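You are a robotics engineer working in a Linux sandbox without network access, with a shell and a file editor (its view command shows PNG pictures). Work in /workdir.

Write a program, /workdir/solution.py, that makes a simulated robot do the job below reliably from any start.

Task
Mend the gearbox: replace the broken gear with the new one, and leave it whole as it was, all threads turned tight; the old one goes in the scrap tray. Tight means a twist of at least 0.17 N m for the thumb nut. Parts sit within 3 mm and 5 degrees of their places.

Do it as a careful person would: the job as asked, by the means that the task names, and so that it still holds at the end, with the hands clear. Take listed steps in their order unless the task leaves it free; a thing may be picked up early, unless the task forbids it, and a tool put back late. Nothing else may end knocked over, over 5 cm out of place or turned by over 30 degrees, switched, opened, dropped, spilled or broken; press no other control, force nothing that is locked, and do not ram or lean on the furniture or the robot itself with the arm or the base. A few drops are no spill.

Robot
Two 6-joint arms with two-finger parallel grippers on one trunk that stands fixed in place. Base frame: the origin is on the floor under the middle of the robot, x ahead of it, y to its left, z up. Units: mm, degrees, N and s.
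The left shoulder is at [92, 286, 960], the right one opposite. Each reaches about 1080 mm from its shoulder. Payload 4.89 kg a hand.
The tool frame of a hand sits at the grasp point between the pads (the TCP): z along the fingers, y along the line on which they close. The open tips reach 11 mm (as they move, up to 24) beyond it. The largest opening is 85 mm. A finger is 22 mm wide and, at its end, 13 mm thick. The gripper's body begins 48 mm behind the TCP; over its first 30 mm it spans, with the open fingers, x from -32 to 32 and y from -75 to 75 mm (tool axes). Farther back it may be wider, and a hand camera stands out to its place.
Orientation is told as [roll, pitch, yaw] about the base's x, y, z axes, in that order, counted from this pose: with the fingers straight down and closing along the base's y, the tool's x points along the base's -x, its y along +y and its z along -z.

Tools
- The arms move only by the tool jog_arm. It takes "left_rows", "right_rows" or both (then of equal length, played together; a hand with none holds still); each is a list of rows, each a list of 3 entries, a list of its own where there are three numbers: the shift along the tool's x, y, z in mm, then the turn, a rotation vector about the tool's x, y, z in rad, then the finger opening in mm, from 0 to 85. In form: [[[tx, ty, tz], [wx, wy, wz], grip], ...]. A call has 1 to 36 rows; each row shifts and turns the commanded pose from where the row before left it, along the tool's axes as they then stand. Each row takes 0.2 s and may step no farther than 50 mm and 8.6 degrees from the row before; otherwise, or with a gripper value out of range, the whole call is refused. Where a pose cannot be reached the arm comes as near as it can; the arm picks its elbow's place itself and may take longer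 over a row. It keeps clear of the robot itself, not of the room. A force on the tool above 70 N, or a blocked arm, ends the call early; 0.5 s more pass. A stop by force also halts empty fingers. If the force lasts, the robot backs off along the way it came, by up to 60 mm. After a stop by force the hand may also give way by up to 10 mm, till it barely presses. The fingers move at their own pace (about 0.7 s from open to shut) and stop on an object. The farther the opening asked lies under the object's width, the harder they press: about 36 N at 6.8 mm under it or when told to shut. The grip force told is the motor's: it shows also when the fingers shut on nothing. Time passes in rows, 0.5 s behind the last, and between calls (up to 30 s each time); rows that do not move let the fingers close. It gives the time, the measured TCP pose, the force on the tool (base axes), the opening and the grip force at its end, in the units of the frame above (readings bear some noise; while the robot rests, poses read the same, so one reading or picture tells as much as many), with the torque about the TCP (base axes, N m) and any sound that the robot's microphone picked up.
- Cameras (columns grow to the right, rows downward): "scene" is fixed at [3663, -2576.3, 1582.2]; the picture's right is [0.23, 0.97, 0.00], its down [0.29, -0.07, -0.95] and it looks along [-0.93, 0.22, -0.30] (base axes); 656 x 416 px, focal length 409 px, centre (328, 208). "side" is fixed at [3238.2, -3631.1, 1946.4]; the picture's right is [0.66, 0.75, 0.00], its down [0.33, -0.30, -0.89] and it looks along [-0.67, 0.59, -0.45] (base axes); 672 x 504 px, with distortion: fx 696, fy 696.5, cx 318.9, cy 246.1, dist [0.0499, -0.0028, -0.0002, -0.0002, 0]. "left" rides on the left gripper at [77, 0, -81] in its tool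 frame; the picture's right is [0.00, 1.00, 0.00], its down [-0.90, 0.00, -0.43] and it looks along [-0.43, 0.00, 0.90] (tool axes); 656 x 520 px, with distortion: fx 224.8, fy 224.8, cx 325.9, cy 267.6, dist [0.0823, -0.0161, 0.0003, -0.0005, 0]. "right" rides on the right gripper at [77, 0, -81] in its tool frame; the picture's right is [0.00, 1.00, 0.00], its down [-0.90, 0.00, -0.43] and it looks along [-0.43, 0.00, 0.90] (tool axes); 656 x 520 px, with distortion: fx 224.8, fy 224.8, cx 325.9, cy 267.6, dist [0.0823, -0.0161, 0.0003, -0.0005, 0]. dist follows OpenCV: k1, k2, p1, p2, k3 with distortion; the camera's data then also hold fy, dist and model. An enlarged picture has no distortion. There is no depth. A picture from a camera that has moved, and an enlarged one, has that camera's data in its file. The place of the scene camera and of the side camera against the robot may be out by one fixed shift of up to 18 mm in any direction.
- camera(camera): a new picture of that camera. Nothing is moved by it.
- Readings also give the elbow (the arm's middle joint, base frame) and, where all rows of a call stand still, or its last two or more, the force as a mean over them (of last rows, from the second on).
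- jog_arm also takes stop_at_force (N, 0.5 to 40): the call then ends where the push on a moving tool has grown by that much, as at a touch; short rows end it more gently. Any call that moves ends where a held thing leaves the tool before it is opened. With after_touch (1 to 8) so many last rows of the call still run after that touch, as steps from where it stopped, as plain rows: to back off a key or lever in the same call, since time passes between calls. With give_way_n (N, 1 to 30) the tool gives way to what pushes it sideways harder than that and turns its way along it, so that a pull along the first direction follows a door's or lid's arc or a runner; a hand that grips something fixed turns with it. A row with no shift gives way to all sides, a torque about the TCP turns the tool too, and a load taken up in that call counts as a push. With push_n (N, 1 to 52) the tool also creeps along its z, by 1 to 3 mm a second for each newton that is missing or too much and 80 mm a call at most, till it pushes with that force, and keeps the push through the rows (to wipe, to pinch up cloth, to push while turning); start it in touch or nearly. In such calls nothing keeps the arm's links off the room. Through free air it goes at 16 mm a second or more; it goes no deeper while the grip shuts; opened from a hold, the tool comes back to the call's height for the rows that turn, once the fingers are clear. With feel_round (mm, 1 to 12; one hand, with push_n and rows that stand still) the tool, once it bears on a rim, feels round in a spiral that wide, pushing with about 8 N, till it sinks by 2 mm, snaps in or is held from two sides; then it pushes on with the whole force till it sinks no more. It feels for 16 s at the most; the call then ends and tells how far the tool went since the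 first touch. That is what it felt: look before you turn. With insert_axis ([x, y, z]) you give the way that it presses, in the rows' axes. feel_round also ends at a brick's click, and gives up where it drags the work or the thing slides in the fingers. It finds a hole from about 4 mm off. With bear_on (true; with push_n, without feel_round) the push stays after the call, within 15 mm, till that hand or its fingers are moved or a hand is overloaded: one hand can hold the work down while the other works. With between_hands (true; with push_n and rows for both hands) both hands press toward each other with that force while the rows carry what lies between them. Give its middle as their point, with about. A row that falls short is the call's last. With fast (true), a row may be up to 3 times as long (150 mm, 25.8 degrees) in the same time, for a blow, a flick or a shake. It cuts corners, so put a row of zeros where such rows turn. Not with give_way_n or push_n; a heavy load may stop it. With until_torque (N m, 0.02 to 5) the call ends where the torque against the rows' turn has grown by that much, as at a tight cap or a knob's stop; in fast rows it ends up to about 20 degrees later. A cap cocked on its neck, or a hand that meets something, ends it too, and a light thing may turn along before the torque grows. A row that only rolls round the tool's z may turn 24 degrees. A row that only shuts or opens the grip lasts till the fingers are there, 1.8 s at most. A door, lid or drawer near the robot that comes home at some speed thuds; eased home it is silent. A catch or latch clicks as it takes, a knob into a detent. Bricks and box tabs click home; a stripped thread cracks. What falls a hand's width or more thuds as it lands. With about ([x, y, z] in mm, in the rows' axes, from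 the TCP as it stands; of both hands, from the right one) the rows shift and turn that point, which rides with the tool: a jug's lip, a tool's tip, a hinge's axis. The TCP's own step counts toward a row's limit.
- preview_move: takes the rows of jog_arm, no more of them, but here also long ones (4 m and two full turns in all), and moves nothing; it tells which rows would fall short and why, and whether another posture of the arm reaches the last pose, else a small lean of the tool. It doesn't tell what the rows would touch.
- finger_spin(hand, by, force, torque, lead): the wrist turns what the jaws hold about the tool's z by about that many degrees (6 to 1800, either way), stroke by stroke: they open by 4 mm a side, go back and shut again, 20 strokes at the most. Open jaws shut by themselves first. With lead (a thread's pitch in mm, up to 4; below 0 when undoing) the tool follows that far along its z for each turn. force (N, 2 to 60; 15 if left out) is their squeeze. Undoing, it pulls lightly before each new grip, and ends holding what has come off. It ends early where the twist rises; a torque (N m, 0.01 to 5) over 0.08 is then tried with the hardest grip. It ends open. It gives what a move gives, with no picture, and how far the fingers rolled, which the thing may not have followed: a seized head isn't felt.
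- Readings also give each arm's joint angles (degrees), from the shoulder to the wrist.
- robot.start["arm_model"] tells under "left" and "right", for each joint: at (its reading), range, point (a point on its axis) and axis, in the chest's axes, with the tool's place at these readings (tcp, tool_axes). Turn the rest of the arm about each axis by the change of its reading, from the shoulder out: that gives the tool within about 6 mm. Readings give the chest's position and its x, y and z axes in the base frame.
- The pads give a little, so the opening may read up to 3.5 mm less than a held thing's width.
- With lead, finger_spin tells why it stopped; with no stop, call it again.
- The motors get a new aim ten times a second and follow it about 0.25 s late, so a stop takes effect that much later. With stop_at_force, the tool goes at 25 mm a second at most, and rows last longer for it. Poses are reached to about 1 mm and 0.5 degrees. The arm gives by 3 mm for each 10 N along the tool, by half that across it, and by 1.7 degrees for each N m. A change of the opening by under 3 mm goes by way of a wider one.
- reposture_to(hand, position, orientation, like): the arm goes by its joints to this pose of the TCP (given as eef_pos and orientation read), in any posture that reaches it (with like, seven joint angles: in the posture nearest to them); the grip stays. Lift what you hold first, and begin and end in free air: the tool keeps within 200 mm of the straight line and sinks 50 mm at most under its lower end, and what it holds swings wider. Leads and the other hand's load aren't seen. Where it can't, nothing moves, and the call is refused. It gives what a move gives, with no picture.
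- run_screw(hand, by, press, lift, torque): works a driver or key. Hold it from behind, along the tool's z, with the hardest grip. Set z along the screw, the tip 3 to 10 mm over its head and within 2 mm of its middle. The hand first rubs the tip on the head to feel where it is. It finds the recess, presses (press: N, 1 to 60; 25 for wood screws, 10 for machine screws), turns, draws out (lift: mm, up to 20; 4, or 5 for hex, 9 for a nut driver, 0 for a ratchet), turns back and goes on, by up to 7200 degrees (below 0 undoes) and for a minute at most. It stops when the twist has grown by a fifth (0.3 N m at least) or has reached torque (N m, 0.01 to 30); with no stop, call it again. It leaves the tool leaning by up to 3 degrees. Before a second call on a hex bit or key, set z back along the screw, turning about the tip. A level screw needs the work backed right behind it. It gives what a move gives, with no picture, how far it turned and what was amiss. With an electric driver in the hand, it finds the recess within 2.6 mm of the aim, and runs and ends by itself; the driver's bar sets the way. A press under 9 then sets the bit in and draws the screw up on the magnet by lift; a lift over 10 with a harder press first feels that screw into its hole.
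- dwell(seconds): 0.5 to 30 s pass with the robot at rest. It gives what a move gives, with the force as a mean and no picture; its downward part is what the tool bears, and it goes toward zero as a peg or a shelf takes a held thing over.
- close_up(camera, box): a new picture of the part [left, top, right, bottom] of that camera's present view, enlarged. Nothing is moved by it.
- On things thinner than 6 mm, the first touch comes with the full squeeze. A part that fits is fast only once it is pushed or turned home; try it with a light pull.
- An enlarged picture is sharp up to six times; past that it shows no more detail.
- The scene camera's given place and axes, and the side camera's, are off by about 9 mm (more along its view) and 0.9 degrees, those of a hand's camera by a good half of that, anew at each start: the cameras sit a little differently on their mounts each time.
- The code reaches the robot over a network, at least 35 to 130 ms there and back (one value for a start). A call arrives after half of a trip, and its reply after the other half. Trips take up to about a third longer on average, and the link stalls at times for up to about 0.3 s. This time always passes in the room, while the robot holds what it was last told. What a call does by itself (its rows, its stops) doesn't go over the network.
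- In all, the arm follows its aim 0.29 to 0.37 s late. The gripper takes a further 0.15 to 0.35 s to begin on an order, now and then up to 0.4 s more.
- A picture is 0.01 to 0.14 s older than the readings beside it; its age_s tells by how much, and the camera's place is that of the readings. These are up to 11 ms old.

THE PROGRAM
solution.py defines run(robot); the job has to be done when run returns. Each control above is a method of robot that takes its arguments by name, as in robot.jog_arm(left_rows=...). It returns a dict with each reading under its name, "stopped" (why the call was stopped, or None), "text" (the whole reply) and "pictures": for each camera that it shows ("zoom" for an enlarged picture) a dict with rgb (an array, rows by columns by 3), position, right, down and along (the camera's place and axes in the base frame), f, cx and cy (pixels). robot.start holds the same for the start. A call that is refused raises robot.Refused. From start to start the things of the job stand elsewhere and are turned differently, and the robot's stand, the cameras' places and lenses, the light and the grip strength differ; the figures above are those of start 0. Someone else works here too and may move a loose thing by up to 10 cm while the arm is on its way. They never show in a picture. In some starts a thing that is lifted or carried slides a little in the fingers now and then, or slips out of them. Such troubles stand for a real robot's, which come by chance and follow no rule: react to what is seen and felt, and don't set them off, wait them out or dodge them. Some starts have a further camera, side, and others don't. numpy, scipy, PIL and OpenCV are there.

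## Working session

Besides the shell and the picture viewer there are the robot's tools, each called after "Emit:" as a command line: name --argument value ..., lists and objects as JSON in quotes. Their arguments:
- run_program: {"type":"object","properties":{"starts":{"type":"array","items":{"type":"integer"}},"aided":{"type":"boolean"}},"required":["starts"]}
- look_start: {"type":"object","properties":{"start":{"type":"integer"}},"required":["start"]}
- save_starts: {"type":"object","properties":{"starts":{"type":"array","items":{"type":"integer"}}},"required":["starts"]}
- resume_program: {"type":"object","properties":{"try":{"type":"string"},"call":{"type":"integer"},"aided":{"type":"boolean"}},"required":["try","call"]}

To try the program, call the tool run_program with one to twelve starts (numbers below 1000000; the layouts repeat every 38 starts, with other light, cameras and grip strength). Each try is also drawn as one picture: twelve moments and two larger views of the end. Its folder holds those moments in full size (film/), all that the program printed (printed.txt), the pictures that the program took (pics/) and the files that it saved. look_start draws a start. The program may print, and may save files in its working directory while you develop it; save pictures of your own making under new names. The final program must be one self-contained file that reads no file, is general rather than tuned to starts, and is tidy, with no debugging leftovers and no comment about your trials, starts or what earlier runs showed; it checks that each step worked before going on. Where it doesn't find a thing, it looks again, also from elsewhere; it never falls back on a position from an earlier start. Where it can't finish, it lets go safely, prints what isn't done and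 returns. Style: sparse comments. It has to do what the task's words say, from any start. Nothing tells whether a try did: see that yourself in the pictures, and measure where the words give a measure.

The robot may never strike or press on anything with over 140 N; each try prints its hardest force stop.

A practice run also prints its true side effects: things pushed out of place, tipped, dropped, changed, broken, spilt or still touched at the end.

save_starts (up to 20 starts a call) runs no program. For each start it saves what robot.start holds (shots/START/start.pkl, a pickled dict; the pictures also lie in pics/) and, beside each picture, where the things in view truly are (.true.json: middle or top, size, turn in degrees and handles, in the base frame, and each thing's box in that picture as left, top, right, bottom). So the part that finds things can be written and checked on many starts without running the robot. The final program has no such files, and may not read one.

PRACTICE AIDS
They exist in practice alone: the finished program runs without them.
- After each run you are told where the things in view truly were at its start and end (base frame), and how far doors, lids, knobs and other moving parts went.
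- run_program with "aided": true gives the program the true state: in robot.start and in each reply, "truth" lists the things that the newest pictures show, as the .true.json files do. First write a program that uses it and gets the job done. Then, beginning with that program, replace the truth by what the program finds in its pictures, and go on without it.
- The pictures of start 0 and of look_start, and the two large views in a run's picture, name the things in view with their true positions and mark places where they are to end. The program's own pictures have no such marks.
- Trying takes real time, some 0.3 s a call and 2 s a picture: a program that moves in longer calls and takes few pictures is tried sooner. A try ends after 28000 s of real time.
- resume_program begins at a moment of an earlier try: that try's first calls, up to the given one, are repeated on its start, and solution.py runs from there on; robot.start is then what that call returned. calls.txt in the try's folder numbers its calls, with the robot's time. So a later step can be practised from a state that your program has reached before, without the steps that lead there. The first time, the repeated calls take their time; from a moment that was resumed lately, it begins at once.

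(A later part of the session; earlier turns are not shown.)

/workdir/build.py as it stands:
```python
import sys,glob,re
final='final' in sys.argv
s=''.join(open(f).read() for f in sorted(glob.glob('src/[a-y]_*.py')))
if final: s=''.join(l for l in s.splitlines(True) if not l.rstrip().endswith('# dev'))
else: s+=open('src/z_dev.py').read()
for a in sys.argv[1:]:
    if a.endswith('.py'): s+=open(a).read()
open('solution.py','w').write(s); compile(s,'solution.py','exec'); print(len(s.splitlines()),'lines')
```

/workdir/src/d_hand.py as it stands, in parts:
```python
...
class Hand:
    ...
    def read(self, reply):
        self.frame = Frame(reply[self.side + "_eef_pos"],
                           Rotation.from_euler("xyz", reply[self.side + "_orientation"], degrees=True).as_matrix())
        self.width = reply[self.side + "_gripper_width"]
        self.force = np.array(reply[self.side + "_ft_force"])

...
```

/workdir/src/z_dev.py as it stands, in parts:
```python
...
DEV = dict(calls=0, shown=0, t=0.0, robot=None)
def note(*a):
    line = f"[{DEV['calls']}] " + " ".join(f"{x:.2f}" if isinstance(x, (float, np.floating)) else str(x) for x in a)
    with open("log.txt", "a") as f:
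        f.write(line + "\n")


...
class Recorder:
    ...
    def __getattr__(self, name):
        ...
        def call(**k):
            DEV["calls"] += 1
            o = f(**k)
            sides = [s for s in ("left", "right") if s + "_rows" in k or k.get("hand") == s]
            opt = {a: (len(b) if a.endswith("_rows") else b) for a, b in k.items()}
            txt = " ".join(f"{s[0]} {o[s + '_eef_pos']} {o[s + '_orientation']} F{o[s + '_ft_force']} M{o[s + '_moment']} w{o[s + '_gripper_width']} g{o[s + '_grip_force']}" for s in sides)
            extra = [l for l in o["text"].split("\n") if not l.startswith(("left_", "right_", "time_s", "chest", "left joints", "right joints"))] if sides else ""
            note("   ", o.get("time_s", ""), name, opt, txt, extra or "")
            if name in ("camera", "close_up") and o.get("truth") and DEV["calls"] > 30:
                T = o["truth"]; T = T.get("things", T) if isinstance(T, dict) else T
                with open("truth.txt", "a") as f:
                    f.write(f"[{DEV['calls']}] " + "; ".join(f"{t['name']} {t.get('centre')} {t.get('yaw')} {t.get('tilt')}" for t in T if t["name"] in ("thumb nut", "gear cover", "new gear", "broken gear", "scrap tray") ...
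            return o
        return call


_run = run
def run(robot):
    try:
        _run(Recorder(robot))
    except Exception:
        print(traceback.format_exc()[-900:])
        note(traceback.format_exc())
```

Emit:
run_program --starts '[0,1,2,3,4,5,8,9,10,11,12,15]' --aided true

```text
start 0: the program ran to its end; ended at 0 s after 0 calls; force stops 0; side effects: none; picture: runs/015_start0/film.png
truly, at the start (base frame, mm): small gear middle [813.0, 140.0, 842.0], turned 18.0 degrees; small gear middle [887.0, 140.0, 842.0], turned 18.0 degrees; new gear middle [914.0, 219.0, 747.0], turned -147.0 degrees; gear cover middle [850.0, 140.0, 860.0], turned 0.0 degrees; thumb nut middle [782.0, 140.0, 862.0], turned 0.0 degrees; thumb nut middle [918.0, 140.0, 862.0], turned 0.0 degrees; broken gear middle [850.0, 140.0, 842.0], turned 0.0 degrees; scrap top [605.0, 118.0, 744.0], turned 28.0 degrees; leaflet middle [798.0, 411.0, 873.0], turned -11.0 degrees; oil can middle [400.0, 540.0, 833.0], turned 12.0 degrees; scrap tray middle [605.0, 118.0, 754.0], turned 28.0 degrees
truly, at the end (base frame, mm): small gear middle [813.0, 140.0, 842.0], turned 18.0 degrees; small gear middle [887.0, 140.0, 842.0], turned 18.0 degrees; new gear middle [914.0, 219.0, 747.0], turned -147.0 degrees; gear cover middle [850.0, 140.0, 860.0], turned 0.0 degrees; thumb nut middle [782.0, 140.0, 862.0], turned 0.0 degrees; thumb nut middle [918.0, 140.0, 862.0], turned 0.0 degrees; broken gear middle [850.0, 140.0, 842.0], turned 0.0 degrees; scrap top [605.0, 118.0, 744.0], turned 28.0 degrees; leaflet middle [798.0, 411.0, 873.0], turned -11.0 degrees; oil can middle [400.0, 540.0, 833.0], turned 12.0 degrees; scrap tray middle [605.0, 118.0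, 754.0], turned 28.0 degrees
Traceback (most recent call last):
  File "solution.py", line 1269, in run
    _run(Recorder(robot))
    ~~~~^^^^^^^^^^^^^^^^^
  File "solution.py", line 1164, in run
    job.survey()
    ~~~~~~~~~~^^
  File "solution.py", line 733, in survey
    self.move_both(*(frame_of([x, y * hand.sign, z, yaw * hand.sign, -lean, 0]) for hand in self.hands))
    ~~~~~~~~~~~~~~^^^^^^^^^^^^^^^^^^^^^^^^^^^^^^^^^^^^^^^^^^^^^^^^^^^^^^^^^^^^^^^^^^^^^^^^^^^^^^^^^^^^^^
  File "solution.py", line 725, in move_both
    reply = self.robot.jog_arm(**{hand.side + "_rows": hand.rows(goal, 45, count) + hand.still(2)
  File "solution.py", line 1250, in call
    o = f(**k)
        ^
UnboundLocalError: cannot access local variable 'f' where it is not associated with a value

start 1: the program ran to its end; ended at 0 s after 0 calls; force stops 0; side effects: none; picture: runs/015_start1/film.png
truly, at the start (base frame, mm): small gear middle [840.0, -14.0, 842.0], turned -72.0 degrees; small gear middle [840.0, -87.0, 842.0], turned -72.0 degrees; new gear middle [761.0, -140.0, 747.0], turned -46.0 degrees; gear cover middle [840.0, -50.0, 860.0], turned -90.0 degrees; thumb nut middle [840.0, 18.0, 862.0], turned -90.0 degrees; thumb nut middle [840.0, -118.0, 862.0], turned -90.0 degrees; broken gear middle [840.0, -50.0, 842.0], turned -90.0 degrees; scrap top [850.0, 109.0, 744.0], turned 170.0 degrees; scrap tray middle [850.0, 109.0, 754.0], turned 170.0 degrees
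truly, at the end (base frame, mm): small gear middle [840.0, -14.0, 842.0], turned -72.0 degrees; small gear middle [840.0, -87.0, 842.0], turned -72.0 degrees; new gear middle [761.0, -140.0, 747.0], turned -46.0 degrees; gear cover middle [840.0, -50.0, 860.0], turned -90.0 degrees; thumb nut middle [840.0, 18.0, 862.0], turned -90.0 degrees; thumb nut middle [840.0, -118.0, 862.0], turned -90.0 degrees; broken gear middle [840.0, -50.0, 842.0], turned -90.0 degrees; scrap top [850.0, 109.0, 744.0], turned 170.0 degrees; scrap tray middle [850.0, 109.0, 754.0], turned 170.0 degrees
Traceback (most recent call last):
  File "solution.py", line 1269, in run
    _run(Recorder(robot))
    ~~~~^^^^^^^^^^^^^^^^^
  File "solution.py", line 1164, in run
    job.survey()
    ~~~~~~~~~~^^
  File "solution.py", line 733, in survey
    self.move_both(*(frame_of([x, y * hand.sign, z, yaw * hand.sign, -lean, 0]) for hand in self.hands))
    ~~~~~~~~~~~~~~^^^^^^^^^^^^^^^^^^^^^^^^^^^^^^^^^^^^^^^^^^^^^^^^^^^^^^^^^^^^^^^^^^^^^^^^^^^^^^^^^^^^^^
  File "solution.py", line 725, in move_both
    reply = self.robot.jog_arm(**{hand.side + "_rows": hand.rows(goal, 45, count) + hand.still(2)
  File "solution.py", line 1250, in call
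    o = f(**k)
        ^
UnboundLocalError: cannot access local variable 'f' where it is not associated with a value

start 2: the program ran to its end; ended at 0 s after 0 calls; force stops 0; side effects: none; picture: runs/015_start2/film.png
truly, at the start (base frame, mm): small gear middle [840.0, 36.0, 842.0], turned -72.0 degrees; small gear middle [840.0, -37.0, 842.0], turned -72.0 degrees; new gear middle [736.0, 105.0, 747.0], turned 92.0 degrees; gear cover middle [840.0, 0.0, 860.0], turned -90.0 degrees; thumb nut middle [840.0, 68.0, 862.0], turned -90.0 degrees; thumb nut middle [840.0, -68.0, 862.0], turned -90.0 degrees; broken gear middle [840.0, 0.0, 842.0], turned -90.0 degrees; scrap top [855.0, 222.0, 744.0], turned -93.0 degrees
truly, at the end (base frame, mm): small gear middle [840.0, 36.0, 842.0], turned -72.0 degrees; small gear middle [840.0, -37.0, 842.0], turned -72.0 degrees; new gear middle [736.0, 105.0, 747.0], turned 92.0 degrees; gear cover middle [840.0, 0.0, 860.0], turned -90.0 degrees; thumb nut middle [840.0, 68.0, 862.0], turned -90.0 degrees; thumb nut middle [840.0, -68.0, 862.0], turned -90.0 degrees; broken gear middle [840.0, 0.0, 842.0], turned -90.0 degrees; scrap top [855.0, 222.0, 744.0], turned -93.0 degrees
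Traceback (most recent call last):
  File "solution.py", line 1269, in run
    _run(Recorder(robot))
    ~~~~^^^^^^^^^^^^^^^^^
  File "solution.py", line 1164, in run
    job.survey()
    ~~~~~~~~~~^^
  File "solution.py", line 733, in survey
    self.move_both(*(frame_of([x, y * hand.sign, z, yaw * hand.sign, -lean, 0]) for hand in self.hands))
    ~~~~~~~~~~~~~~^^^^^^^^^^^^^^^^^^^^^^^^^^^^^^^^^^^^^^^^^^^^^^^^^^^^^^^^^^^^^^^^^^^^^^^^^^^^^^^^^^^^^^
  File "solution.py", line 725, in move_both
    reply = self.robot.jog_arm(**{hand.side + "_rows": hand.rows(goal, 45, count) + hand.still(2)
  File "solution.py", line 1250, in call
    o = f(**k)
        ^
UnboundLocalError: cannot access local variable 'f' where it is not associated with a value

start 3: the program ran to its end; ended at 0 s after 0 calls; force stops 0; side effects: none; picture: runs/015_start3/film.png
truly, at the start (base frame, mm): small gear middle [840.0, -14.0, 842.0], turned -72.0 degrees; small gear middle [840.0, -87.0, 842.0], turned -72.0 degrees; new gear middle [704.0, -130.0, 747.0], turned 162.0 degrees; gear cover middle [840.0, -50.0, 860.0], turned -90.0 degrees; thumb nut middle [840.0, 18.0, 862.0], turned -90.0 degrees; thumb nut middle [840.0, -118.0, 862.0], turned -90.0 degrees; broken gear middle [840.0, -50.0, 842.0], turned -90.0 degrees; scrap top [938.0, 87.0, 744.0], turned -55.0 degrees
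truly, at the end (base frame, mm): small gear middle [840.0, -14.0, 842.0], turned -72.0 degrees; small gear middle [840.0, -87.0, 842.0], turned -72.0 degrees; new gear middle [704.0, -130.0, 747.0], turned 162.0 degrees; gear cover middle [840.0, -50.0, 860.0], turned -90.0 degrees; thumb nut middle [840.0, 18.0, 862.0], turned -90.0 degrees; thumb nut middle [840.0, -118.0, 862.0], turned -90.0 degrees; broken gear middle [840.0, -50.0, 842.0], turned -90.0 degrees; scrap top [938.0, 87.0, 744.0], turned -55.0 degrees
Traceback (most recent call last):
  File "solution.py", line 1269, in run
    _run(Recorder(robot))
    ~~~~^^^^^^^^^^^^^^^^^
  File "solution.py", line 1164, in run
    job.survey()
    ~~~~~~~~~~^^
  File "solution.py", line 733, in survey
    self.move_both(*(frame_of([x, y * hand.sign, z, yaw * hand.sign, -lean, 0]) for hand in self.hands))
    ~~~~~~~~~~~~~~^^^^^^^^^^^^^^^^^^^^^^^^^^^^^^^^^^^^^^^^^^^^^^^^^^^^^^^^^^^^^^^^^^^^^^^^^^^^^^^^^^^^^^
  File "solution.py", line 725, in move_both
    reply = self.robot.jog_arm(**{hand.side + "_rows": hand.rows(goal, 45, count) + hand.still(2)
  File "solution.py", line 1250, in call
    o = f(**k)
        ^
UnboundLocalError: cannot access local variable 'f' where it is not associated with a value

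start 4: the program ran to its end; ended at 0 s after 0 calls; force stops 0; side effects: none; picture: runs/015_start4/film.png
truly, at the start (base frame, mm): small gear middle [840.0, -14.0, 842.0], turned -72.0 degrees; small gear middle [840.0, -87.0, 842.0], turned -72.0 degrees; new gear middle [846.0, -198.0, 747.0], turned -118.0 degrees; gear cover middle [840.0, -50.0, 860.0], turned -90.0 degrees; thumb nut middle [840.0, 18.0, 862.0], turned -90.0 degrees; thumb nut middle [840.0, -118.0, 862.0], turned -90.0 degrees; broken gear middle [840.0, -50.0, 842.0], turned -90.0 degrees; scrap top [903.0, 176.0, 744.0], turned -82.0 degrees; orange ball middle [838.0, -432.0, 765.0], turned 179.0 degrees; ball dish middle [838.0, -432.0, 749.0], turned -84.0 degrees
truly, at the end (base frame, mm): small gear middle [840.0, -14.0, 842.0], turned -72.0 degrees; small gear middle [840.0, -87.0, 842.0], turned -72.0 degrees; new gear middle [846.0, -198.0, 747.0], turned -118.0 degrees; gear cover middle [840.0, -50.0, 860.0], turned -90.0 degrees; thumb nut middle [840.0, 18.0, 862.0], turned -90.0 degrees; thumb nut middle [840.0, -118.0, 862.0], turned -90.0 degrees; broken gear middle [840.0, -50.0, 842.0], turned -90.0 degrees; scrap top [903.0, 176.0, 744.0], turned -82.0 degrees; orange ball middle [838.0, -432.0, 765.0], turned 179.0 degrees; ball dish middle [838.0, -432.0, 749.0], turned -84.0 degrees
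Traceback (most recent call last):
  File "solution.py", line 1269, in run
    _run(Recorder(robot))
    ~~~~^^^^^^^^^^^^^^^^^
  File "solution.py", line 1164, in run
    job.survey()
    ~~~~~~~~~~^^
  File "solution.py", line 733, in survey
    self.move_both(*(frame_of([x, y * hand.sign, z, yaw * hand.sign, -lean, 0]) for hand in self.hands))
    ~~~~~~~~~~~~~~^^^^^^^^^^^^^^^^^^^^^^^^^^^^^^^^^^^^^^^^^^^^^^^^^^^^^^^^^^^^^^^^^^^^^^^^^^^^^^^^^^^^^^
  File "solution.py", line 725, in move_both
    reply = self.robot.jog_arm(**{hand.side + "_rows": hand.rows(goal, 45, count) + hand.still(2)
  File "solution.py", line 1250, in call
    o = f(**k)
        ^
UnboundLocalError: cannot access local variable 'f' where it is not associated with a value

start 5: the program ran to its end; ended at 0 s after 0 calls; force stops 0; side effects: none; picture: runs/015_start5/film.png
truly, at the start (base frame, mm): small gear middle [790.0, 36.0, 842.0], turned -72.0 degrees; small gear middle [790.0, -37.0, 842.0], turned -72.0 degrees; new gear middle [686.0, -95.0, 747.0], turned 174.0 degrees; gear cover middle [790.0, 0.0, 860.0], turned -90.0 degrees; thumb nut middle [790.0, 68.0, 862.0], turned -90.0 degrees; thumb nut middle [790.0, -68.0, 862.0], turned -90.0 degrees; broken gear middle [790.0, 0.0, 842.0], turned -90.0 degrees; scrap top [938.0, 224.0, 744.0], turned -91.0 degrees; scrap tray middle [938.0, 224.0, 754.0], turned -91.0 degrees
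truly, at the end (base frame, mm): small gear middle [790.0, 36.0, 842.0], turned -72.0 degrees; small gear middle [790.0, -37.0, 842.0], turned -72.0 degrees; new gear middle [686.0, -95.0, 747.0], turned 174.0 degrees; gear cover middle [790.0, 0.0, 860.0], turned -90.0 degrees; thumb nut middle [790.0, 68.0, 862.0], turned -90.0 degrees; thumb nut middle [790.0, -68.0, 862.0], turned -90.0 degrees; broken gear middle [790.0, 0.0, 842.0], turned -90.0 degrees; scrap top [938.0, 224.0, 744.0], turned -91.0 degrees; scrap tray middle [938.0, 224.0, 754.0], turned -91.0 degrees
Traceback (most recent call last):
  File "solution.py", line 1269, in run
    _run(Recorder(robot))
    ~~~~^^^^^^^^^^^^^^^^^
  File "solution.py", line 1164, in run
    job.survey()
    ~~~~~~~~~~^^
  File "solution.py", line 733, in survey
    self.move_both(*(frame_of([x, y * hand.sign, z, yaw * hand.sign, -lean, 0]) for hand in self.hands))
    ~~~~~~~~~~~~~~^^^^^^^^^^^^^^^^^^^^^^^^^^^^^^^^^^^^^^^^^^^^^^^^^^^^^^^^^^^^^^^^^^^^^^^^^^^^^^^^^^^^^^
  File "solution.py", line 725, in move_both
    reply = self.robot.jog_arm(**{hand.side + "_rows": hand.rows(goal, 45, count) + hand.still(2)
  File "solution.py", line 1250, in call
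    o = f(**k)
        ^
UnboundLocalError: cannot access local variable 'f' where it is not associated with a value

start 8: the program ran to its end; ended at 0 s after 0 calls; force stops 0; side effects: none; picture: runs/015_start8/film.png
truly, at the start (base frame, mm): small gear middle [790.0, -64.0, 842.0], turned -72.0 degrees; small gear middle [790.0, -137.0, 842.0], turned -72.0 degrees; new gear middle [684.0, -88.0, 747.0], turned -96.0 degrees; gear cover middle [790.0, -100.0, 860.0], turned -90.0 degrees; thumb nut middle [790.0, -32.0, 862.0], turned -90.0 degrees; thumb nut middle [790.0, -168.0, 862.0], turned -90.0 degrees; broken gear middle [790.0, -100.0, 842.0], turned -90.0 degrees; scrap top [843.0, 65.0, 744.0], turned -106.0 degrees; orange ball middle [797.0, -298.0, 765.0], turned -153.0 degrees; ball dish middle [797.0, -298.0, 749.0], turned -56.0 degrees
truly, at the end (base frame, mm): small gear middle [790.0, -64.0, 842.0], turned -72.0 degrees; small gear middle [790.0, -137.0, 842.0], turned -72.0 degrees; new gear middle [684.0, -88.0, 747.0], turned -96.0 degrees; gear cover middle [790.0, -100.0, 860.0], turned -90.0 degrees; thumb nut middle [790.0, -32.0, 862.0], turned -90.0 degrees; thumb nut middle [790.0, -168.0, 862.0], turned -90.0 degrees; broken gear middle [790.0, -100.0, 842.0], turned -90.0 degrees; scrap top [843.0, 65.0, 744.0], turned -106.0 degrees; orange ball middle [797.0, -298.0, 765.0], turned -153.0 degrees; ball dish middle [797.0, -298.0, 749.0], turned -56.0 degrees
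Traceback (most recent call last):
  File "solution.py", line 1269, in run
    _run(Recorder(robot))
    ~~~~^^^^^^^^^^^^^^^^^
  File "solution.py", line 1164, in run
    job.survey()
    ~~~~~~~~~~^^
  File "solution.py", line 733, in survey
    self.move_both(*(frame_of([x, y * hand.sign, z, yaw * hand.sign, -lean, 0]) for hand in self.hands))
    ~~~~~~~~~~~~~~^^^^^^^^^^^^^^^^^^^^^^^^^^^^^^^^^^^^^^^^^^^^^^^^^^^^^^^^^^^^^^^^^^^^^^^^^^^^^^^^^^^^^^
  File "solution.py", line 725, in move_both
    reply = self.robot.jog_arm(**{hand.side + "_rows": hand.rows(goal, 45, count) + hand.still(2)
  File "solution.py", line 1250, in call
    o = f(**k)
        ^
UnboundLocalError: cannot access local variable 'f' where it is not associated with a value

start 9: the program ran to its end; ended at 0 s after 0 calls; force stops 0; side effects: none; picture: runs/015_start9/film.png
truly, at the start (base frame, mm): small gear middle [840.0, 137.0, 842.0], turned -72.0 degrees; small gear middle [840.0, 63.0, 842.0], turned -72.0 degrees; new gear middle [755.0, -141.0, 747.0], turned -125.0 degrees; gear cover middle [840.0, 100.0, 860.0], turned -90.0 degrees; thumb nut middle [840.0, 168.0, 862.0], turned -90.0 degrees; thumb nut middle [840.0, 32.0, 862.0], turned -90.0 degrees; broken gear middle [840.0, 100.0, 842.0], turned -90.0 degrees; scrap top [944.0, 395.0, 744.0], turned -82.0 degrees
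truly, at the end (base frame, mm): small gear middle [840.0, 137.0, 842.0], turned -72.0 degrees; small gear middle [840.0, 63.0, 842.0], turned -72.0 degrees; new gear middle [755.0, -141.0, 747.0], turned -125.0 degrees; gear cover middle [840.0, 100.0, 860.0], turned -90.0 degrees; thumb nut middle [840.0, 168.0, 862.0], turned -90.0 degrees; thumb nut middle [840.0, 32.0, 862.0], turned -90.0 degrees; broken gear middle [840.0, 100.0, 842.0], turned -90.0 degrees; scrap top [944.0, 395.0, 744.0], turned -82.0 degrees
Traceback (most recent call last):
  File "solution.py", line 1269, in run
    _run(Recorder(robot))
    ~~~~^^^^^^^^^^^^^^^^^
  File "solution.py", line 1164, in run
    job.survey()
    ~~~~~~~~~~^^
  File "solution.py", line 733, in survey
    self.move_both(*(frame_of([x, y * hand.sign, z, yaw * hand.sign, -lean, 0]) for hand in self.hands))
    ~~~~~~~~~~~~~~^^^^^^^^^^^^^^^^^^^^^^^^^^^^^^^^^^^^^^^^^^^^^^^^^^^^^^^^^^^^^^^^^^^^^^^^^^^^^^^^^^^^^^
  File "solution.py", line 725, in move_both
    reply = self.robot.jog_arm(**{hand.side + "_rows": hand.rows(goal, 45, count) + hand.still(2)
  File "solution.py", line 1250, in call
    o = f(**k)
        ^
UnboundLocalError: cannot access local variable 'f' where it is not associated with a value

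start 10: the program ran to its end; ended at 0 s after 0 calls; force stops 0; side effects: none; picture: runs/015_start10/film.png
truly, at the start (base frame, mm): small gear middle [790.0, -64.0, 842.0], turned -72.0 degrees; small gear middle [790.0, -137.0, 842.0], turned -72.0 degrees; new gear middle [682.0, -145.0, 747.0], turned 117.0 degrees; gear cover middle [790.0, -100.0, 860.0], turned -90.0 degrees; thumb nut middle [790.0, -32.0, 862.0], turned -90.0 degrees; thumb nut middle [790.0, -168.0, 862.0], turned -90.0 degrees; broken gear middle [790.0, -100.0, 842.0], turned -90.0 degrees; scrap top [817.0, 144.0, 744.0], turned -83.0 degrees
truly, at the end (base frame, mm): small gear middle [790.0, -64.0, 842.0], turned -72.0 degrees; small gear middle [790.0, -137.0, 842.0], turned -72.0 degrees; new gear middle [682.0, -145.0, 747.0], turned 117.0 degrees; gear cover middle [790.0, -100.0, 860.0], turned -90.0 degrees; thumb nut middle [790.0, -32.0, 862.0], turned -90.0 degrees; thumb nut middle [790.0, -168.0, 862.0], turned -90.0 degrees; broken gear middle [790.0, -100.0, 842.0], turned -90.0 degrees; scrap top [817.0, 144.0, 744.0], turned -83.0 degrees
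Traceback (most recent call last):
  File "solution.py", line 1269, in run
    _run(Recorder(robot))
    ~~~~^^^^^^^^^^^^^^^^^
  File "solution.py", line 1164, in run
    job.survey()
    ~~~~~~~~~~^^
  File "solution.py", line 733, in survey
    self.move_both(*(frame_of([x, y * hand.sign, z, yaw * hand.sign, -lean, 0]) for hand in self.hands))
    ~~~~~~~~~~~~~~^^^^^^^^^^^^^^^^^^^^^^^^^^^^^^^^^^^^^^^^^^^^^^^^^^^^^^^^^^^^^^^^^^^^^^^^^^^^^^^^^^^^^^
  File "solution.py", line 725, in move_both
    reply = self.robot.jog_arm(**{hand.side + "_rows": hand.rows(goal, 45, count) + hand.still(2)
  File "solution.py", line 1250, in call
    o = f(**k)
        ^
UnboundLocalError: cannot access local variable 'f' where it is not associated with a value

start 11: the program ran to its end; ended at 0 s after 0 calls; force stops 0; side effects: none; picture: runs/015_start11/film.png
truly, at the start (base frame, mm): small gear middle [790.0, -64.0, 842.0], turned -72.0 degrees; small gear middle [790.0, -137.0, 842.0], turned -72.0 degrees; new gear middle [696.0, -53.0, 747.0], turned 127.0 degrees; gear cover middle [790.0, -100.0, 860.0], turned -90.0 degrees; thumb nut middle [790.0, -32.0, 862.0], turned -90.0 degrees; thumb nut middle [790.0, -168.0, 862.0], turned -90.0 degrees; broken gear middle [790.0, -100.0, 842.0], turned -90.0 degrees; scrap top [750.0, 172.0, 744.0], turned -60.0 degrees; orange ball middle [755.0, -480.0, 765.0], turned -155.0 degrees; scrap tray middle [750.0, 172.0, 754.0], turned -60.0 degrees
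truly, at the end (base frame, mm): small gear middle [790.0, -64.0, 842.0], turned -72.0 degrees; small gear middle [790.0, -137.0, 842.0], turned -72.0 degrees; new gear middle [696.0, -53.0, 747.0], turned 127.0 degrees; gear cover middle [790.0, -100.0, 860.0], turned -90.0 degrees; thumb nut middle [790.0, -32.0, 862.0], turned -90.0 degrees; thumb nut middle [790.0, -168.0, 862.0], turned -90.0 degrees; broken gear middle [790.0, -100.0, 842.0], turned -90.0 degrees; scrap top [750.0, 172.0, 744.0], turned -60.0 degrees; orange ball middle [755.0, -480.0, 765.0], turned -155.0 degrees; scrap tray middle [750.0, 172.0, 754.0], turned -60.0 degrees
Traceback (most recent call last):
  File "solution.py", line 1269, in run
    _run(Recorder(robot))
    ~~~~^^^^^^^^^^^^^^^^^
  File "solution.py", line 1164, in run
    job.survey()
    ~~~~~~~~~~^^
  File "solution.py", line 733, in survey
    self.move_both(*(frame_of([x, y * hand.sign, z, yaw * hand.sign, -lean, 0]) for hand in self.hands))
    ~~~~~~~~~~~~~~^^^^^^^^^^^^^^^^^^^^^^^^^^^^^^^^^^^^^^^^^^^^^^^^^^^^^^^^^^^^^^^^^^^^^^^^^^^^^^^^^^^^^^
  File "solution.py", line 725, in move_both
    reply = self.robot.jog_arm(**{hand.side + "_rows": hand.rows(goal, 45, count) + hand.still(2)
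  File "solution.py", line 1250, in call
    o = f(**k)
        ^
UnboundLocalError: cannot access local variable 'f' where it is not associated with a value

start 12: the program ran to its end; ended at 0 s after 0 calls; force stops 0; side effects: none; picture: runs/015_start12/film.png
truly, at the start (base frame, mm): small gear middle [790.0, 87.0, 842.0], turned -72.0 degrees; small gear middle [790.0, 13.0, 842.0], turned -72.0 degrees; new gear middle [894.0, -127.0, 747.0], turned -21.0 degrees; gear cover middle [790.0, 50.0, 860.0], turned -90.0 degrees; thumb nut middle [790.0, 118.0, 862.0], turned -90.0 degrees; thumb nut middle [790.0, -18.0, 862.0], turned -90.0 degrees; broken gear middle [790.0, 50.0, 842.0], turned -90.0 degrees; scrap top [923.0, 304.0, 744.0], turned -117.0 degrees
truly, at the end (base frame, mm): small gear middle [790.0, 87.0, 842.0], turned -72.0 degrees; small gear middle [790.0, 13.0, 842.0], turned -72.0 degrees; new gear middle [894.0, -127.0, 747.0], turned -21.0 degrees; gear cover middle [790.0, 50.0, 860.0], turned -90.0 degrees; thumb nut middle [790.0, 118.0, 862.0], turned -90.0 degrees; thumb nut middle [790.0, -18.0, 862.0], turned -90.0 degrees; broken gear middle [790.0, 50.0, 842.0], turned -90.0 degrees; scrap top [923.0, 304.0, 744.0], turned -117.0 degrees
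Traceback (most recent call last):
  File "solution.py", line 1269, in run
    _run(Recorder(robot))
    ~~~~^^^^^^^^^^^^^^^^^
  File "solution.py", line 1164, in run
    job.survey()
    ~~~~~~~~~~^^
  File "solution.py", line 733, in survey
    self.move_both(*(frame_of([x, y * hand.sign, z, yaw * hand.sign, -lean, 0]) for hand in self.hands))
    ~~~~~~~~~~~~~~^^^^^^^^^^^^^^^^^^^^^^^^^^^^^^^^^^^^^^^^^^^^^^^^^^^^^^^^^^^^^^^^^^^^^^^^^^^^^^^^^^^^^^
  File "solution.py", line 725, in move_both
    reply = self.robot.jog_arm(**{hand.side + "_rows": hand.rows(goal, 45, count) + hand.still(2)
  File "solution.py", line 1250, in call
    o = f(**k)
        ^
UnboundLocalError: cannot access local variable 'f' where it is not associated with a value

start 15: the program ran to its end; ended at 0 s after 0 calls; force stops 0; side effects: none; picture: runs/015_start15/film.png
truly, at the start (base frame, mm): small gear middle [840.0, 36.0, 842.0], turned -72.0 degrees; small gear middle [840.0, -37.0, 842.0], turned -72.0 degrees; new gear middle [1020.0, 145.0, 747.0], turned 172.0 degrees; gear cover middle [840.0, 0.0, 860.0], turned -90.0 degrees; thumb nut middle [840.0, 68.0, 862.0], turned -90.0 degrees; thumb nut middle [840.0, -68.0, 862.0], turned -90.0 degrees; broken gear middle [840.0, 0.0, 842.0], turned -90.0 degrees; scrap top [867.0, 206.0, 744.0], turned -116.0 degrees; scrap tray middle [867.0, 206.0, 754.0], turned -116.0 degrees
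truly, at the end (base frame, mm): small gear middle [840.0, 36.0, 842.0], turned -72.0 degrees; small gear middle [840.0, -37.0, 842.0], turned -72.0 degrees; new gear middle [1020.0, 145.0, 747.0], turned 172.0 degrees; gear cover middle [840.0, 0.0, 860.0], turned -90.0 degrees; thumb nut middle [840.0, 68.0, 862.0], turned -90.0 degrees; thumb nut middle [840.0, -68.0, 862.0], turned -90.0 degrees; broken gear middle [840.0, 0.0, 842.0], turned -90.0 degrees; scrap top [867.0, 206.0, 744.0], turned -116.0 degrees; scrap tray middle [867.0, 206.0, 754.0], turned -116.0 degrees
Traceback (most recent call last):
  File "solution.py", line 1269, in run
    _run(Recorder(robot))
    ~~~~^^^^^^^^^^^^^^^^^
  File "solution.py", line 1164, in run
    job.survey()
    ~~~~~~~~~~^^
  File "solution.py", line 733, in survey
    self.move_both(*(frame_of([x, y * hand.sign, z, yaw * hand.sign, -lean, 0]) for hand in self.hands))
    ~~~~~~~~~~~~~~^^^^^^^^^^^^^^^^^^^^^^^^^^^^^^^^^^^^^^^^^^^^^^^^^^^^^^^^^^^^^^^^^^^^^^^^^^^^^^^^^^^^^^
  File "solution.py", line 725, in move_both
    reply = self.robot.jog_arm(**{hand.side + "_rows": hand.rows(goal, 45, count) + hand.still(2)
  File "solution.py", line 1250, in call
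    o = f(**k)
        ^
UnboundLocalError: cannot access local variable 'f' where it is not associated with a value
```

```bash
cd /workdir; sed -i 's/with open("truth.txt", "a") as f:/with open("truth.txt", "a") as out:/; s/                    f.write(f"\[{DEV/                    out.write(f"[{DEV/' src/z_dev.py; grep -n "out\.\|as out" src/z_dev.py; python - <<'EOF'
p='/workdir/src/z_dev.py'; s=open(p).read()
s=s.replace('print(traceback.format_exc()[-900:])','print(traceback.format_exc()[-150:])')
s=s.replace('''            if name in ("camera", "close_up") and o.get("truth") and DEV["calls"] > 30:
                T = o["truth"]; T = T.get("things", T) if isinstance(T, dict) else T
                with open("truth.txt", "a") as out:
                    out.write(''','''            if name in ("camera", "close_up") and o.get("truth") and DEV["calls"] > 30:
              try:
                T = o["truth"]; T = T.get("things", T) if isinstance(T, dict) else T
                with open("truth.txt", "a") as out:
                    out.write(''').replace('''"scrap tray")) + "\\n")
''','''"scrap tray")) + "\\n")
              except Exception as e:
                note("truth?", str(o["truth"])[:300])
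''')
open(p,'w').write(s)
EOF
python build.py; pip list 2>/dev/null | grep -i -E "flake|lint"; rm -rf runs/015_*
```

```text
93:                with open("truth.txt", "a") as out:
94:                    out.write(f"[{DEV['calls']}] " + "; ".join(f"{t['name']} {t.get('centre')} {t.get('yaw')} {t.get('tilt')}" for t in T if t["name"] in ("thumb nut", "gear cover", "new gear", "broken gear", "scrap tray")) + "\n")
1275 lines
```

Emit:
run_program --starts '[0,1,2,3,4,5,8,9,10,11,12,15]' --aided true

```text
start 0: the program ran to its end; ended at 1133 s after 194 calls; force stops 0; side effects: none; picture: runs/016_start0/film.png
truly, at the start (base frame, mm): small gear middle [813.0, 140.0, 842.0], turned 18.0 degrees; small gear middle [887.0, 140.0, 842.0], turned 18.0 degrees; new gear middle [914.0, 219.0, 747.0], turned -147.0 degrees; gear cover middle [850.0, 140.0, 860.0], turned 0.0 degrees; thumb nut middle [782.0, 140.0, 862.0], turned 0.0 degrees; thumb nut middle [918.0, 140.0, 862.0], turned 0.0 degrees; broken gear middle [850.0, 140.0, 842.0], turned 0.0 degrees; scrap top [605.0, 118.0, 744.0], turned 28.0 degrees; leaflet middle [798.0, 411.0, 873.0], turned -11.0 degrees; oil can middle [400.0, 540.0, 833.0], turned 12.0 degrees; scrap tray middle [605.0, 118.0, 754.0], turned 28.0 degrees
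truly, at the end (base frame, mm): small gear middle [813.0, 140.0, 842.0], turned 18.0 degrees; small gear middle [887.0, 140.0, 842.0], turned 18.0 degrees; new gear middle [850.0, 140.0, 842.0], turned 26.0 degrees; gear cover middle [850.0, 140.0, 860.0], turned 0.0 degrees; thumb nut middle [782.0, 140.0, 862.0], turned 60.0 degrees; thumb nut middle [918.0, 140.0, 862.0], turned -31.0 degrees; broken gear middle [607.0, 119.0, 751.0], turned -133.0 degrees; scrap top [605.0, 118.0, 744.0], turned 28.0 degrees; oil can middle [400.0, 540.0, 833.0], turned 12.0 degrees; scrap tray middle [605.0, 118.0, 754.0], turned 28.0 degrees
the fingers missed the new gear

start 1: the program ran to its end; ended at 1135 s after 176 calls; force stops 0; side effects: none; picture: runs/016_start1/film.png
truly, at the start (base frame, mm): small gear middle [840.0, -14.0, 842.0], turned -72.0 degrees; small gear middle [840.0, -87.0, 842.0], turned -72.0 degrees; new gear middle [761.0, -140.0, 747.0], turned -46.0 degrees; gear cover middle [840.0, -50.0, 860.0], turned -90.0 degrees; thumb nut middle [840.0, 18.0, 862.0], turned -90.0 degrees; thumb nut middle [840.0, -118.0, 862.0], turned -90.0 degrees; broken gear middle [840.0, -50.0, 842.0], turned -90.0 degrees; scrap top [850.0, 109.0, 744.0], turned 170.0 degrees; scrap tray middle [850.0, 109.0, 754.0], turned 170.0 degrees
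truly, at the end (base frame, mm): small gear middle [840.0, -14.0, 842.0], turned -72.0 degrees; small gear middle [840.0, -87.0, 842.0], turned -72.0 degrees; new gear middle [840.0, -50.0, 842.0], turned -12.0 degrees; gear cover middle [840.0, -50.0, 860.0], turned -90.0 degrees; thumb nut middle [840.0, 18.0, 862.0], turned -122.0 degrees; thumb nut middle [840.0, -118.0, 862.0], turned -124.0 degrees; broken gear middle [849.0, 110.0, 751.0], turned 89.0 degrees; scrap top [850.0, 109.0, 744.0], turned 170.0 degrees
the cover slipped out of the fingers

start 2: the program ran to its end; ended at 1116 s after 181 calls; force stops 0; side effects: none; picture: runs/016_start2/film.png
truly, at the start (base frame, mm): small gear middle [840.0, 36.0, 842.0], turned -72.0 degrees; small gear middle [840.0, -37.0, 842.0], turned -72.0 degrees; new gear middle [736.0, 105.0, 747.0], turned 92.0 degrees; gear cover middle [840.0, 0.0, 860.0], turned -90.0 degrees; thumb nut middle [840.0, 68.0, 862.0], turned -90.0 degrees; thumb nut middle [840.0, -68.0, 862.0], turned -90.0 degrees; broken gear middle [840.0, 0.0, 842.0], turned -90.0 degrees; scrap top [855.0, 222.0, 744.0], turned -93.0 degrees
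truly, at the end (base frame, mm): small gear middle [840.0, 36.0, 842.0], turned -72.0 degrees; small gear middle [840.0, -37.0, 842.0], turned -72.0 degrees; new gear middle [840.0, 0.0, 842.0], turned 15.0 degrees; gear cover middle [841.0, -1.0, 860.0], turned -90.0 degrees; thumb nut middle [840.0, 68.0, 862.0], turned 59.0 degrees; thumb nut middle [840.0, -68.0, 862.0], turned -121.0 degrees; broken gear middle [853.0, 220.0, 751.0], turned -179.0 degrees; scrap top [855.0, 222.0, 744.0], turned -93.0 degrees
the thumb nut slipped out of the fingers

start 3: the program ran to its end; ended at 1087 s after 170 calls; force stops 0; side effects: none; picture: runs/016_start3/film.png
truly, at the start (base frame, mm): small gear middle [840.0, -14.0, 842.0], turned -72.0 degrees; small gear middle [840.0, -87.0, 842.0], turned -72.0 degrees; new gear middle [704.0, -130.0, 747.0], turned 162.0 degrees; gear cover middle [840.0, -50.0, 860.0], turned -90.0 degrees; thumb nut middle [840.0, 18.0, 862.0], turned -90.0 degrees; thumb nut middle [840.0, -118.0, 862.0], turned -90.0 degrees; broken gear middle [840.0, -50.0, 842.0], turned -90.0 degrees; scrap top [938.0, 87.0, 744.0], turned -55.0 degrees
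truly, at the end (base frame, mm): small gear middle [840.0, -14.0, 842.0], turned -72.0 degrees; small gear middle [840.0, -87.0, 842.0], turned -72.0 degrees; new gear middle [840.0, -50.0, 842.0], turned -114.0 degrees; gear cover middle [840.0, -51.0, 860.0], turned -90.0 degrees; thumb nut middle [840.0, 18.0, 862.0], turned -122.0 degrees; thumb nut middle [840.0, -118.0, 862.0], turned -123.0 degrees; broken gear middle [936.0, 85.0, 751.0], turned 29.0 degrees

start 4: the program ran to its end; ended at 1062 s after 168 calls; force stops 0; side effects: none; picture: runs/016_start4/film.png
truly, at the start (base frame, mm): small gear middle [840.0, -14.0, 842.0], turned -72.0 degrees; small gear middle [840.0, -87.0, 842.0], turned -72.0 degrees; new gear middle [846.0, -198.0, 747.0], turned -118.0 degrees; gear cover middle [840.0, -50.0, 860.0], turned -90.0 degrees; thumb nut middle [840.0, 18.0, 862.0], turned -90.0 degrees; thumb nut middle [840.0, -118.0, 862.0], turned -90.0 degrees; broken gear middle [840.0, -50.0, 842.0], turned -90.0 degrees; scrap top [903.0, 176.0, 744.0], turned -82.0 degrees; orange ball middle [838.0, -432.0, 765.0], turned 179.0 degrees; ball dish middle [838.0, -432.0, 749.0], turned -84.0 degrees
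truly, at the end (base frame, mm): small gear middle [840.0, -14.0, 842.0], turned -72.0 degrees; small gear middle [840.0, -87.0, 842.0], turned -72.0 degrees; new gear middle [840.0, -50.0, 842.0], turned -141.0 degrees; gear cover middle [839.0, -51.0, 860.0], turned -90.0 degrees; thumb nut middle [840.0, 18.0, 862.0], turned -144.0 degrees; thumb nut middle [840.0, -118.0, 862.0], turned -123.0 degrees; broken gear middle [903.0, 176.0, 751.0], turned 87.0 degrees; scrap top [903.0, 176.0, 744.0], turned -82.0 degrees

start 5: the program ran to its end; ended at 1454 s after 242 calls; force stops 0; side effects: none; picture: runs/016_start5/film.png
truly, at the start (base frame, mm): small gear middle [790.0, 36.0, 842.0], turned -72.0 degrees; small gear middle [790.0, -37.0, 842.0], turned -72.0 degrees; new gear middle [686.0, -95.0, 747.0], turned 174.0 degrees; gear cover middle [790.0, 0.0, 860.0], turned -90.0 degrees; thumb nut middle [790.0, 68.0, 862.0], turned -90.0 degrees; thumb nut middle [790.0, -68.0, 862.0], turned -90.0 degrees; broken gear middle [790.0, 0.0, 842.0], turned -90.0 degrees; scrap top [938.0, 224.0, 744.0], turned -91.0 degrees; scrap tray middle [938.0, 224.0, 754.0], turned -91.0 degrees
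truly, at the end (base frame, mm): small gear middle [790.0, 36.0, 842.0], turned -72.0 degrees; small gear middle [790.0, -37.0, 842.0], turned -72.0 degrees; new gear middle [790.0, 0.0, 842.0], turned -116.0 degrees; gear cover middle [790.0, -1.0, 860.0], turned -90.0 degrees; thumb nut middle [790.0, 68.0, 862.0], turned 128.0 degrees; broken gear middle [938.0, 224.0, 751.0], turned -119.0 degrees; scrap top [938.0, 224.0, 744.0], turned -91.0 degrees; scrap tray middle [938.0, 224.0, 754.0], turned -91.0 degrees; leaflet middle [1130.0, -50.0, 873.0], turned -92.0 degrees; orange ball middle [915.0, -265.0, 765.0], turned 178.0 degrees; ball dish middle [915.0, -265.0, 749.0], turned -85.0 degrees
the thumb nut slipped out of the fingers
the thumb nut slipped out of the fingers
the thumb nut is not tight on the cover
the thumb nut is not tight on the cover
the thumb nut does not go in as it is held
the thumb nut is not tight on the cover

start 8: the program ran to its end; ended at 1081 s after 165 calls; force stops 0; side effects: none; picture: runs/016_start8/film.png
truly, at the start (base frame, mm): small gear middle [790.0, -64.0, 842.0], turned -72.0 degrees; small gear middle [790.0, -137.0, 842.0], turned -72.0 degrees; new gear middle [684.0, -88.0, 747.0], turned -96.0 degrees; gear cover middle [790.0, -100.0, 860.0], turned -90.0 degrees; thumb nut middle [790.0, -32.0, 862.0], turned -90.0 degrees; thumb nut middle [790.0, -168.0, 862.0], turned -90.0 degrees; broken gear middle [790.0, -100.0, 842.0], turned -90.0 degrees; scrap top [843.0, 65.0, 744.0], turned -106.0 degrees; orange ball middle [797.0, -298.0, 765.0], turned -153.0 degrees; ball dish middle [797.0, -298.0, 749.0], turned -56.0 degrees
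truly, at the end (base frame, mm): small gear middle [790.0, -64.0, 842.0], turned -72.0 degrees; small gear middle [790.0, -137.0, 842.0], turned -72.0 degrees; new gear middle [790.0, -100.0, 842.0], turned -15.0 degrees; gear cover middle [790.0, -100.0, 860.0], turned -90.0 degrees; thumb nut middle [790.0, -32.0, 862.0], turned -154.0 degrees; thumb nut middle [790.0, -168.0, 862.0], turned -123.0 degrees; broken gear middle [844.0, 66.0, 751.0], turned 60.0 degrees; scrap top [843.0, 65.0, 744.0], turned -106.0 degrees

start 9: the program ran to its end; ended at 1072 s after 161 calls; force stops 0; side effects: none; picture: runs/016_start9/film.png
truly, at the start (base frame, mm): small gear middle [840.0, 137.0, 842.0], turned -72.0 degrees; small gear middle [840.0, 63.0, 842.0], turned -72.0 degrees; new gear middle [755.0, -141.0, 747.0], turned -125.0 degrees; gear cover middle [840.0, 100.0, 860.0], turned -90.0 degrees; thumb nut middle [840.0, 168.0, 862.0], turned -90.0 degrees; thumb nut middle [840.0, 32.0, 862.0], turned -90.0 degrees; broken gear middle [840.0, 100.0, 842.0], turned -90.0 degrees; scrap top [944.0, 395.0, 744.0], turned -82.0 degrees
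truly, at the end (base frame, mm): small gear middle [840.0, 137.0, 842.0], turned -72.0 degrees; small gear middle [840.0, 63.0, 842.0], turned -72.0 degrees; new gear middle [840.0, 100.0, 842.0], turned 166.0 degrees; gear cover middle [841.0, 100.0, 860.0], turned -90.0 degrees; thumb nut middle [840.0, 168.0, 862.0], turned -110.0 degrees; thumb nut middle [840.0, 32.0, 862.0], turned -122.0 degrees; broken gear middle [945.0, 395.0, 751.0], turned -120.0 degrees; scrap top [944.0, 395.0, 744.0], turned -82.0 degrees

start 10: the program ran to its end; ended at 1062 s after 163 calls; force stops 0; side effects: none; picture: runs/016_start10/film.png
truly, at the start (base frame, mm): small gear middle [790.0, -64.0, 842.0], turned -72.0 degrees; small gear middle [790.0, -137.0, 842.0], turned -72.0 degrees; new gear middle [682.0, -145.0, 747.0], turned 117.0 degrees; gear cover middle [790.0, -100.0, 860.0], turned -90.0 degrees; thumb nut middle [790.0, -32.0, 862.0], turned -90.0 degrees; thumb nut middle [790.0, -168.0, 862.0], turned -90.0 degrees; broken gear middle [790.0, -100.0, 842.0], turned -90.0 degrees; scrap top [817.0, 144.0, 744.0], turned -83.0 degrees
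truly, at the end (base frame, mm): small gear middle [790.0, -64.0, 842.0], turned -72.0 degrees; small gear middle [790.0, -137.0, 842.0], turned -72.0 degrees; new gear middle [790.0, -100.0, 842.0], turned -167.0 degrees; gear cover middle [790.0, -101.0, 860.0], turned -90.0 degrees; thumb nut middle [790.0, -32.0, 862.0], turned -123.0 degrees; thumb nut middle [790.0, -168.0, 862.0], turned -114.0 degrees; broken gear middle [817.0, 146.0, 751.0], turned 90.0 degrees; scrap top [817.0, 144.0, 744.0], turned -83.0 degrees

start 11: the program ran to its end; ended at 1055 s after 162 calls; force stops 0; side effects: none; picture: runs/016_start11/film.png
truly, at the start (base frame, mm): small gear middle [790.0, -64.0, 842.0], turned -72.0 degrees; small gear middle [790.0, -137.0, 842.0], turned -72.0 degrees; new gear middle [696.0, -53.0, 747.0], turned 127.0 degrees; gear cover middle [790.0, -100.0, 860.0], turned -90.0 degrees; thumb nut middle [790.0, -32.0, 862.0], turned -90.0 degrees; thumb nut middle [790.0, -168.0, 862.0], turned -90.0 degrees; broken gear middle [790.0, -100.0, 842.0], turned -90.0 degrees; scrap top [750.0, 172.0, 744.0], turned -60.0 degrees; orange ball middle [755.0, -480.0, 765.0], turned -155.0 degrees; scrap tray middle [750.0, 172.0, 754.0], turned -60.0 degrees
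truly, at the end (base frame, mm): small gear middle [790.0, -64.0, 842.0], turned -72.0 degrees; small gear middle [790.0, -137.0, 842.0], turned -72.0 degrees; new gear middle [790.0, -100.0, 842.0], turned -142.0 degrees; gear cover middle [790.0, -100.0, 860.0], turned -90.0 degrees; thumb nut middle [790.0, -32.0, 862.0], turned -124.0 degrees; thumb nut middle [790.0, -168.0, 862.0], turned -152.0 degrees; broken gear middle [750.0, 172.0, 751.0], turned 89.0 degrees; scrap top [750.0, 172.0, 744.0], turned -60.0 degrees

start 12: the program ran to its end; ended at 1036 s after 166 calls; force stops 0; side effects: none; picture: runs/016_start12/film.png
truly, at the start (base frame, mm): small gear middle [790.0, 87.0, 842.0], turned -72.0 degrees; small gear middle [790.0, 13.0, 842.0], turned -72.0 degrees; new gear middle [894.0, -127.0, 747.0], turned -21.0 degrees; gear cover middle [790.0, 50.0, 860.0], turned -90.0 degrees; thumb nut middle [790.0, 118.0, 862.0], turned -90.0 degrees; thumb nut middle [790.0, -18.0, 862.0], turned -90.0 degrees; broken gear middle [790.0, 50.0, 842.0], turned -90.0 degrees; scrap top [923.0, 304.0, 744.0], turned -117.0 degrees
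truly, at the end (base frame, mm): small gear middle [790.0, 87.0, 842.0], turned -72.0 degrees; small gear middle [790.0, 13.0, 842.0], turned -72.0 degrees; new gear middle [790.0, 50.0, 842.0], turned 64.0 degrees; gear cover middle [790.0, 50.0, 860.0], turned -91.0 degrees; thumb nut middle [790.0, 118.0, 862.0], turned -127.0 degrees; thumb nut middle [790.0, -18.0, 862.0], turned -122.0 degrees; broken gear middle [924.0, 305.0, 751.0], turned -120.0 degrees; scrap top [923.0, 304.0, 744.0], turned -117.0 degrees

start 15: the program ran to its end; ended at 1111 s after 180 calls; force stops 0; side effects: none; picture: runs/016_start15/film.png
truly, at the start (base frame, mm): small gear middle [840.0, 36.0, 842.0], turned -72.0 degrees; small gear middle [840.0, -37.0, 842.0], turned -72.0 degrees; new gear middle [1020.0, 145.0, 747.0], turned 172.0 degrees; gear cover middle [840.0, 0.0, 860.0], turned -90.0 degrees; thumb nut middle [840.0, 68.0, 862.0], turned -90.0 degrees; thumb nut middle [840.0, -68.0, 862.0], turned -90.0 degrees; broken gear middle [840.0, 0.0, 842.0], turned -90.0 degrees; scrap top [867.0, 206.0, 744.0], turned -116.0 degrees; scrap tray middle [867.0, 206.0, 754.0], turned -116.0 degrees
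truly, at the end (base frame, mm): small gear middle [840.0, 36.0, 842.0], turned -72.0 degrees; small gear middle [840.0, -37.0, 842.0], turned -72.0 degrees; new gear middle [840.0, 0.0, 842.0], turned 38.0 degrees; gear cover middle [840.0, -1.0, 860.0], turned -90.0 degrees; thumb nut middle [840.0, 68.0, 862.0], turned -114.0 degrees; thumb nut middle [840.0, -68.0, 862.0], turned -118.0 degrees; broken gear middle [866.0, 203.0, 751.0], turned 180.0 degrees; scrap top [867.0, 205.0, 744.0], turned -116.0 degrees
```

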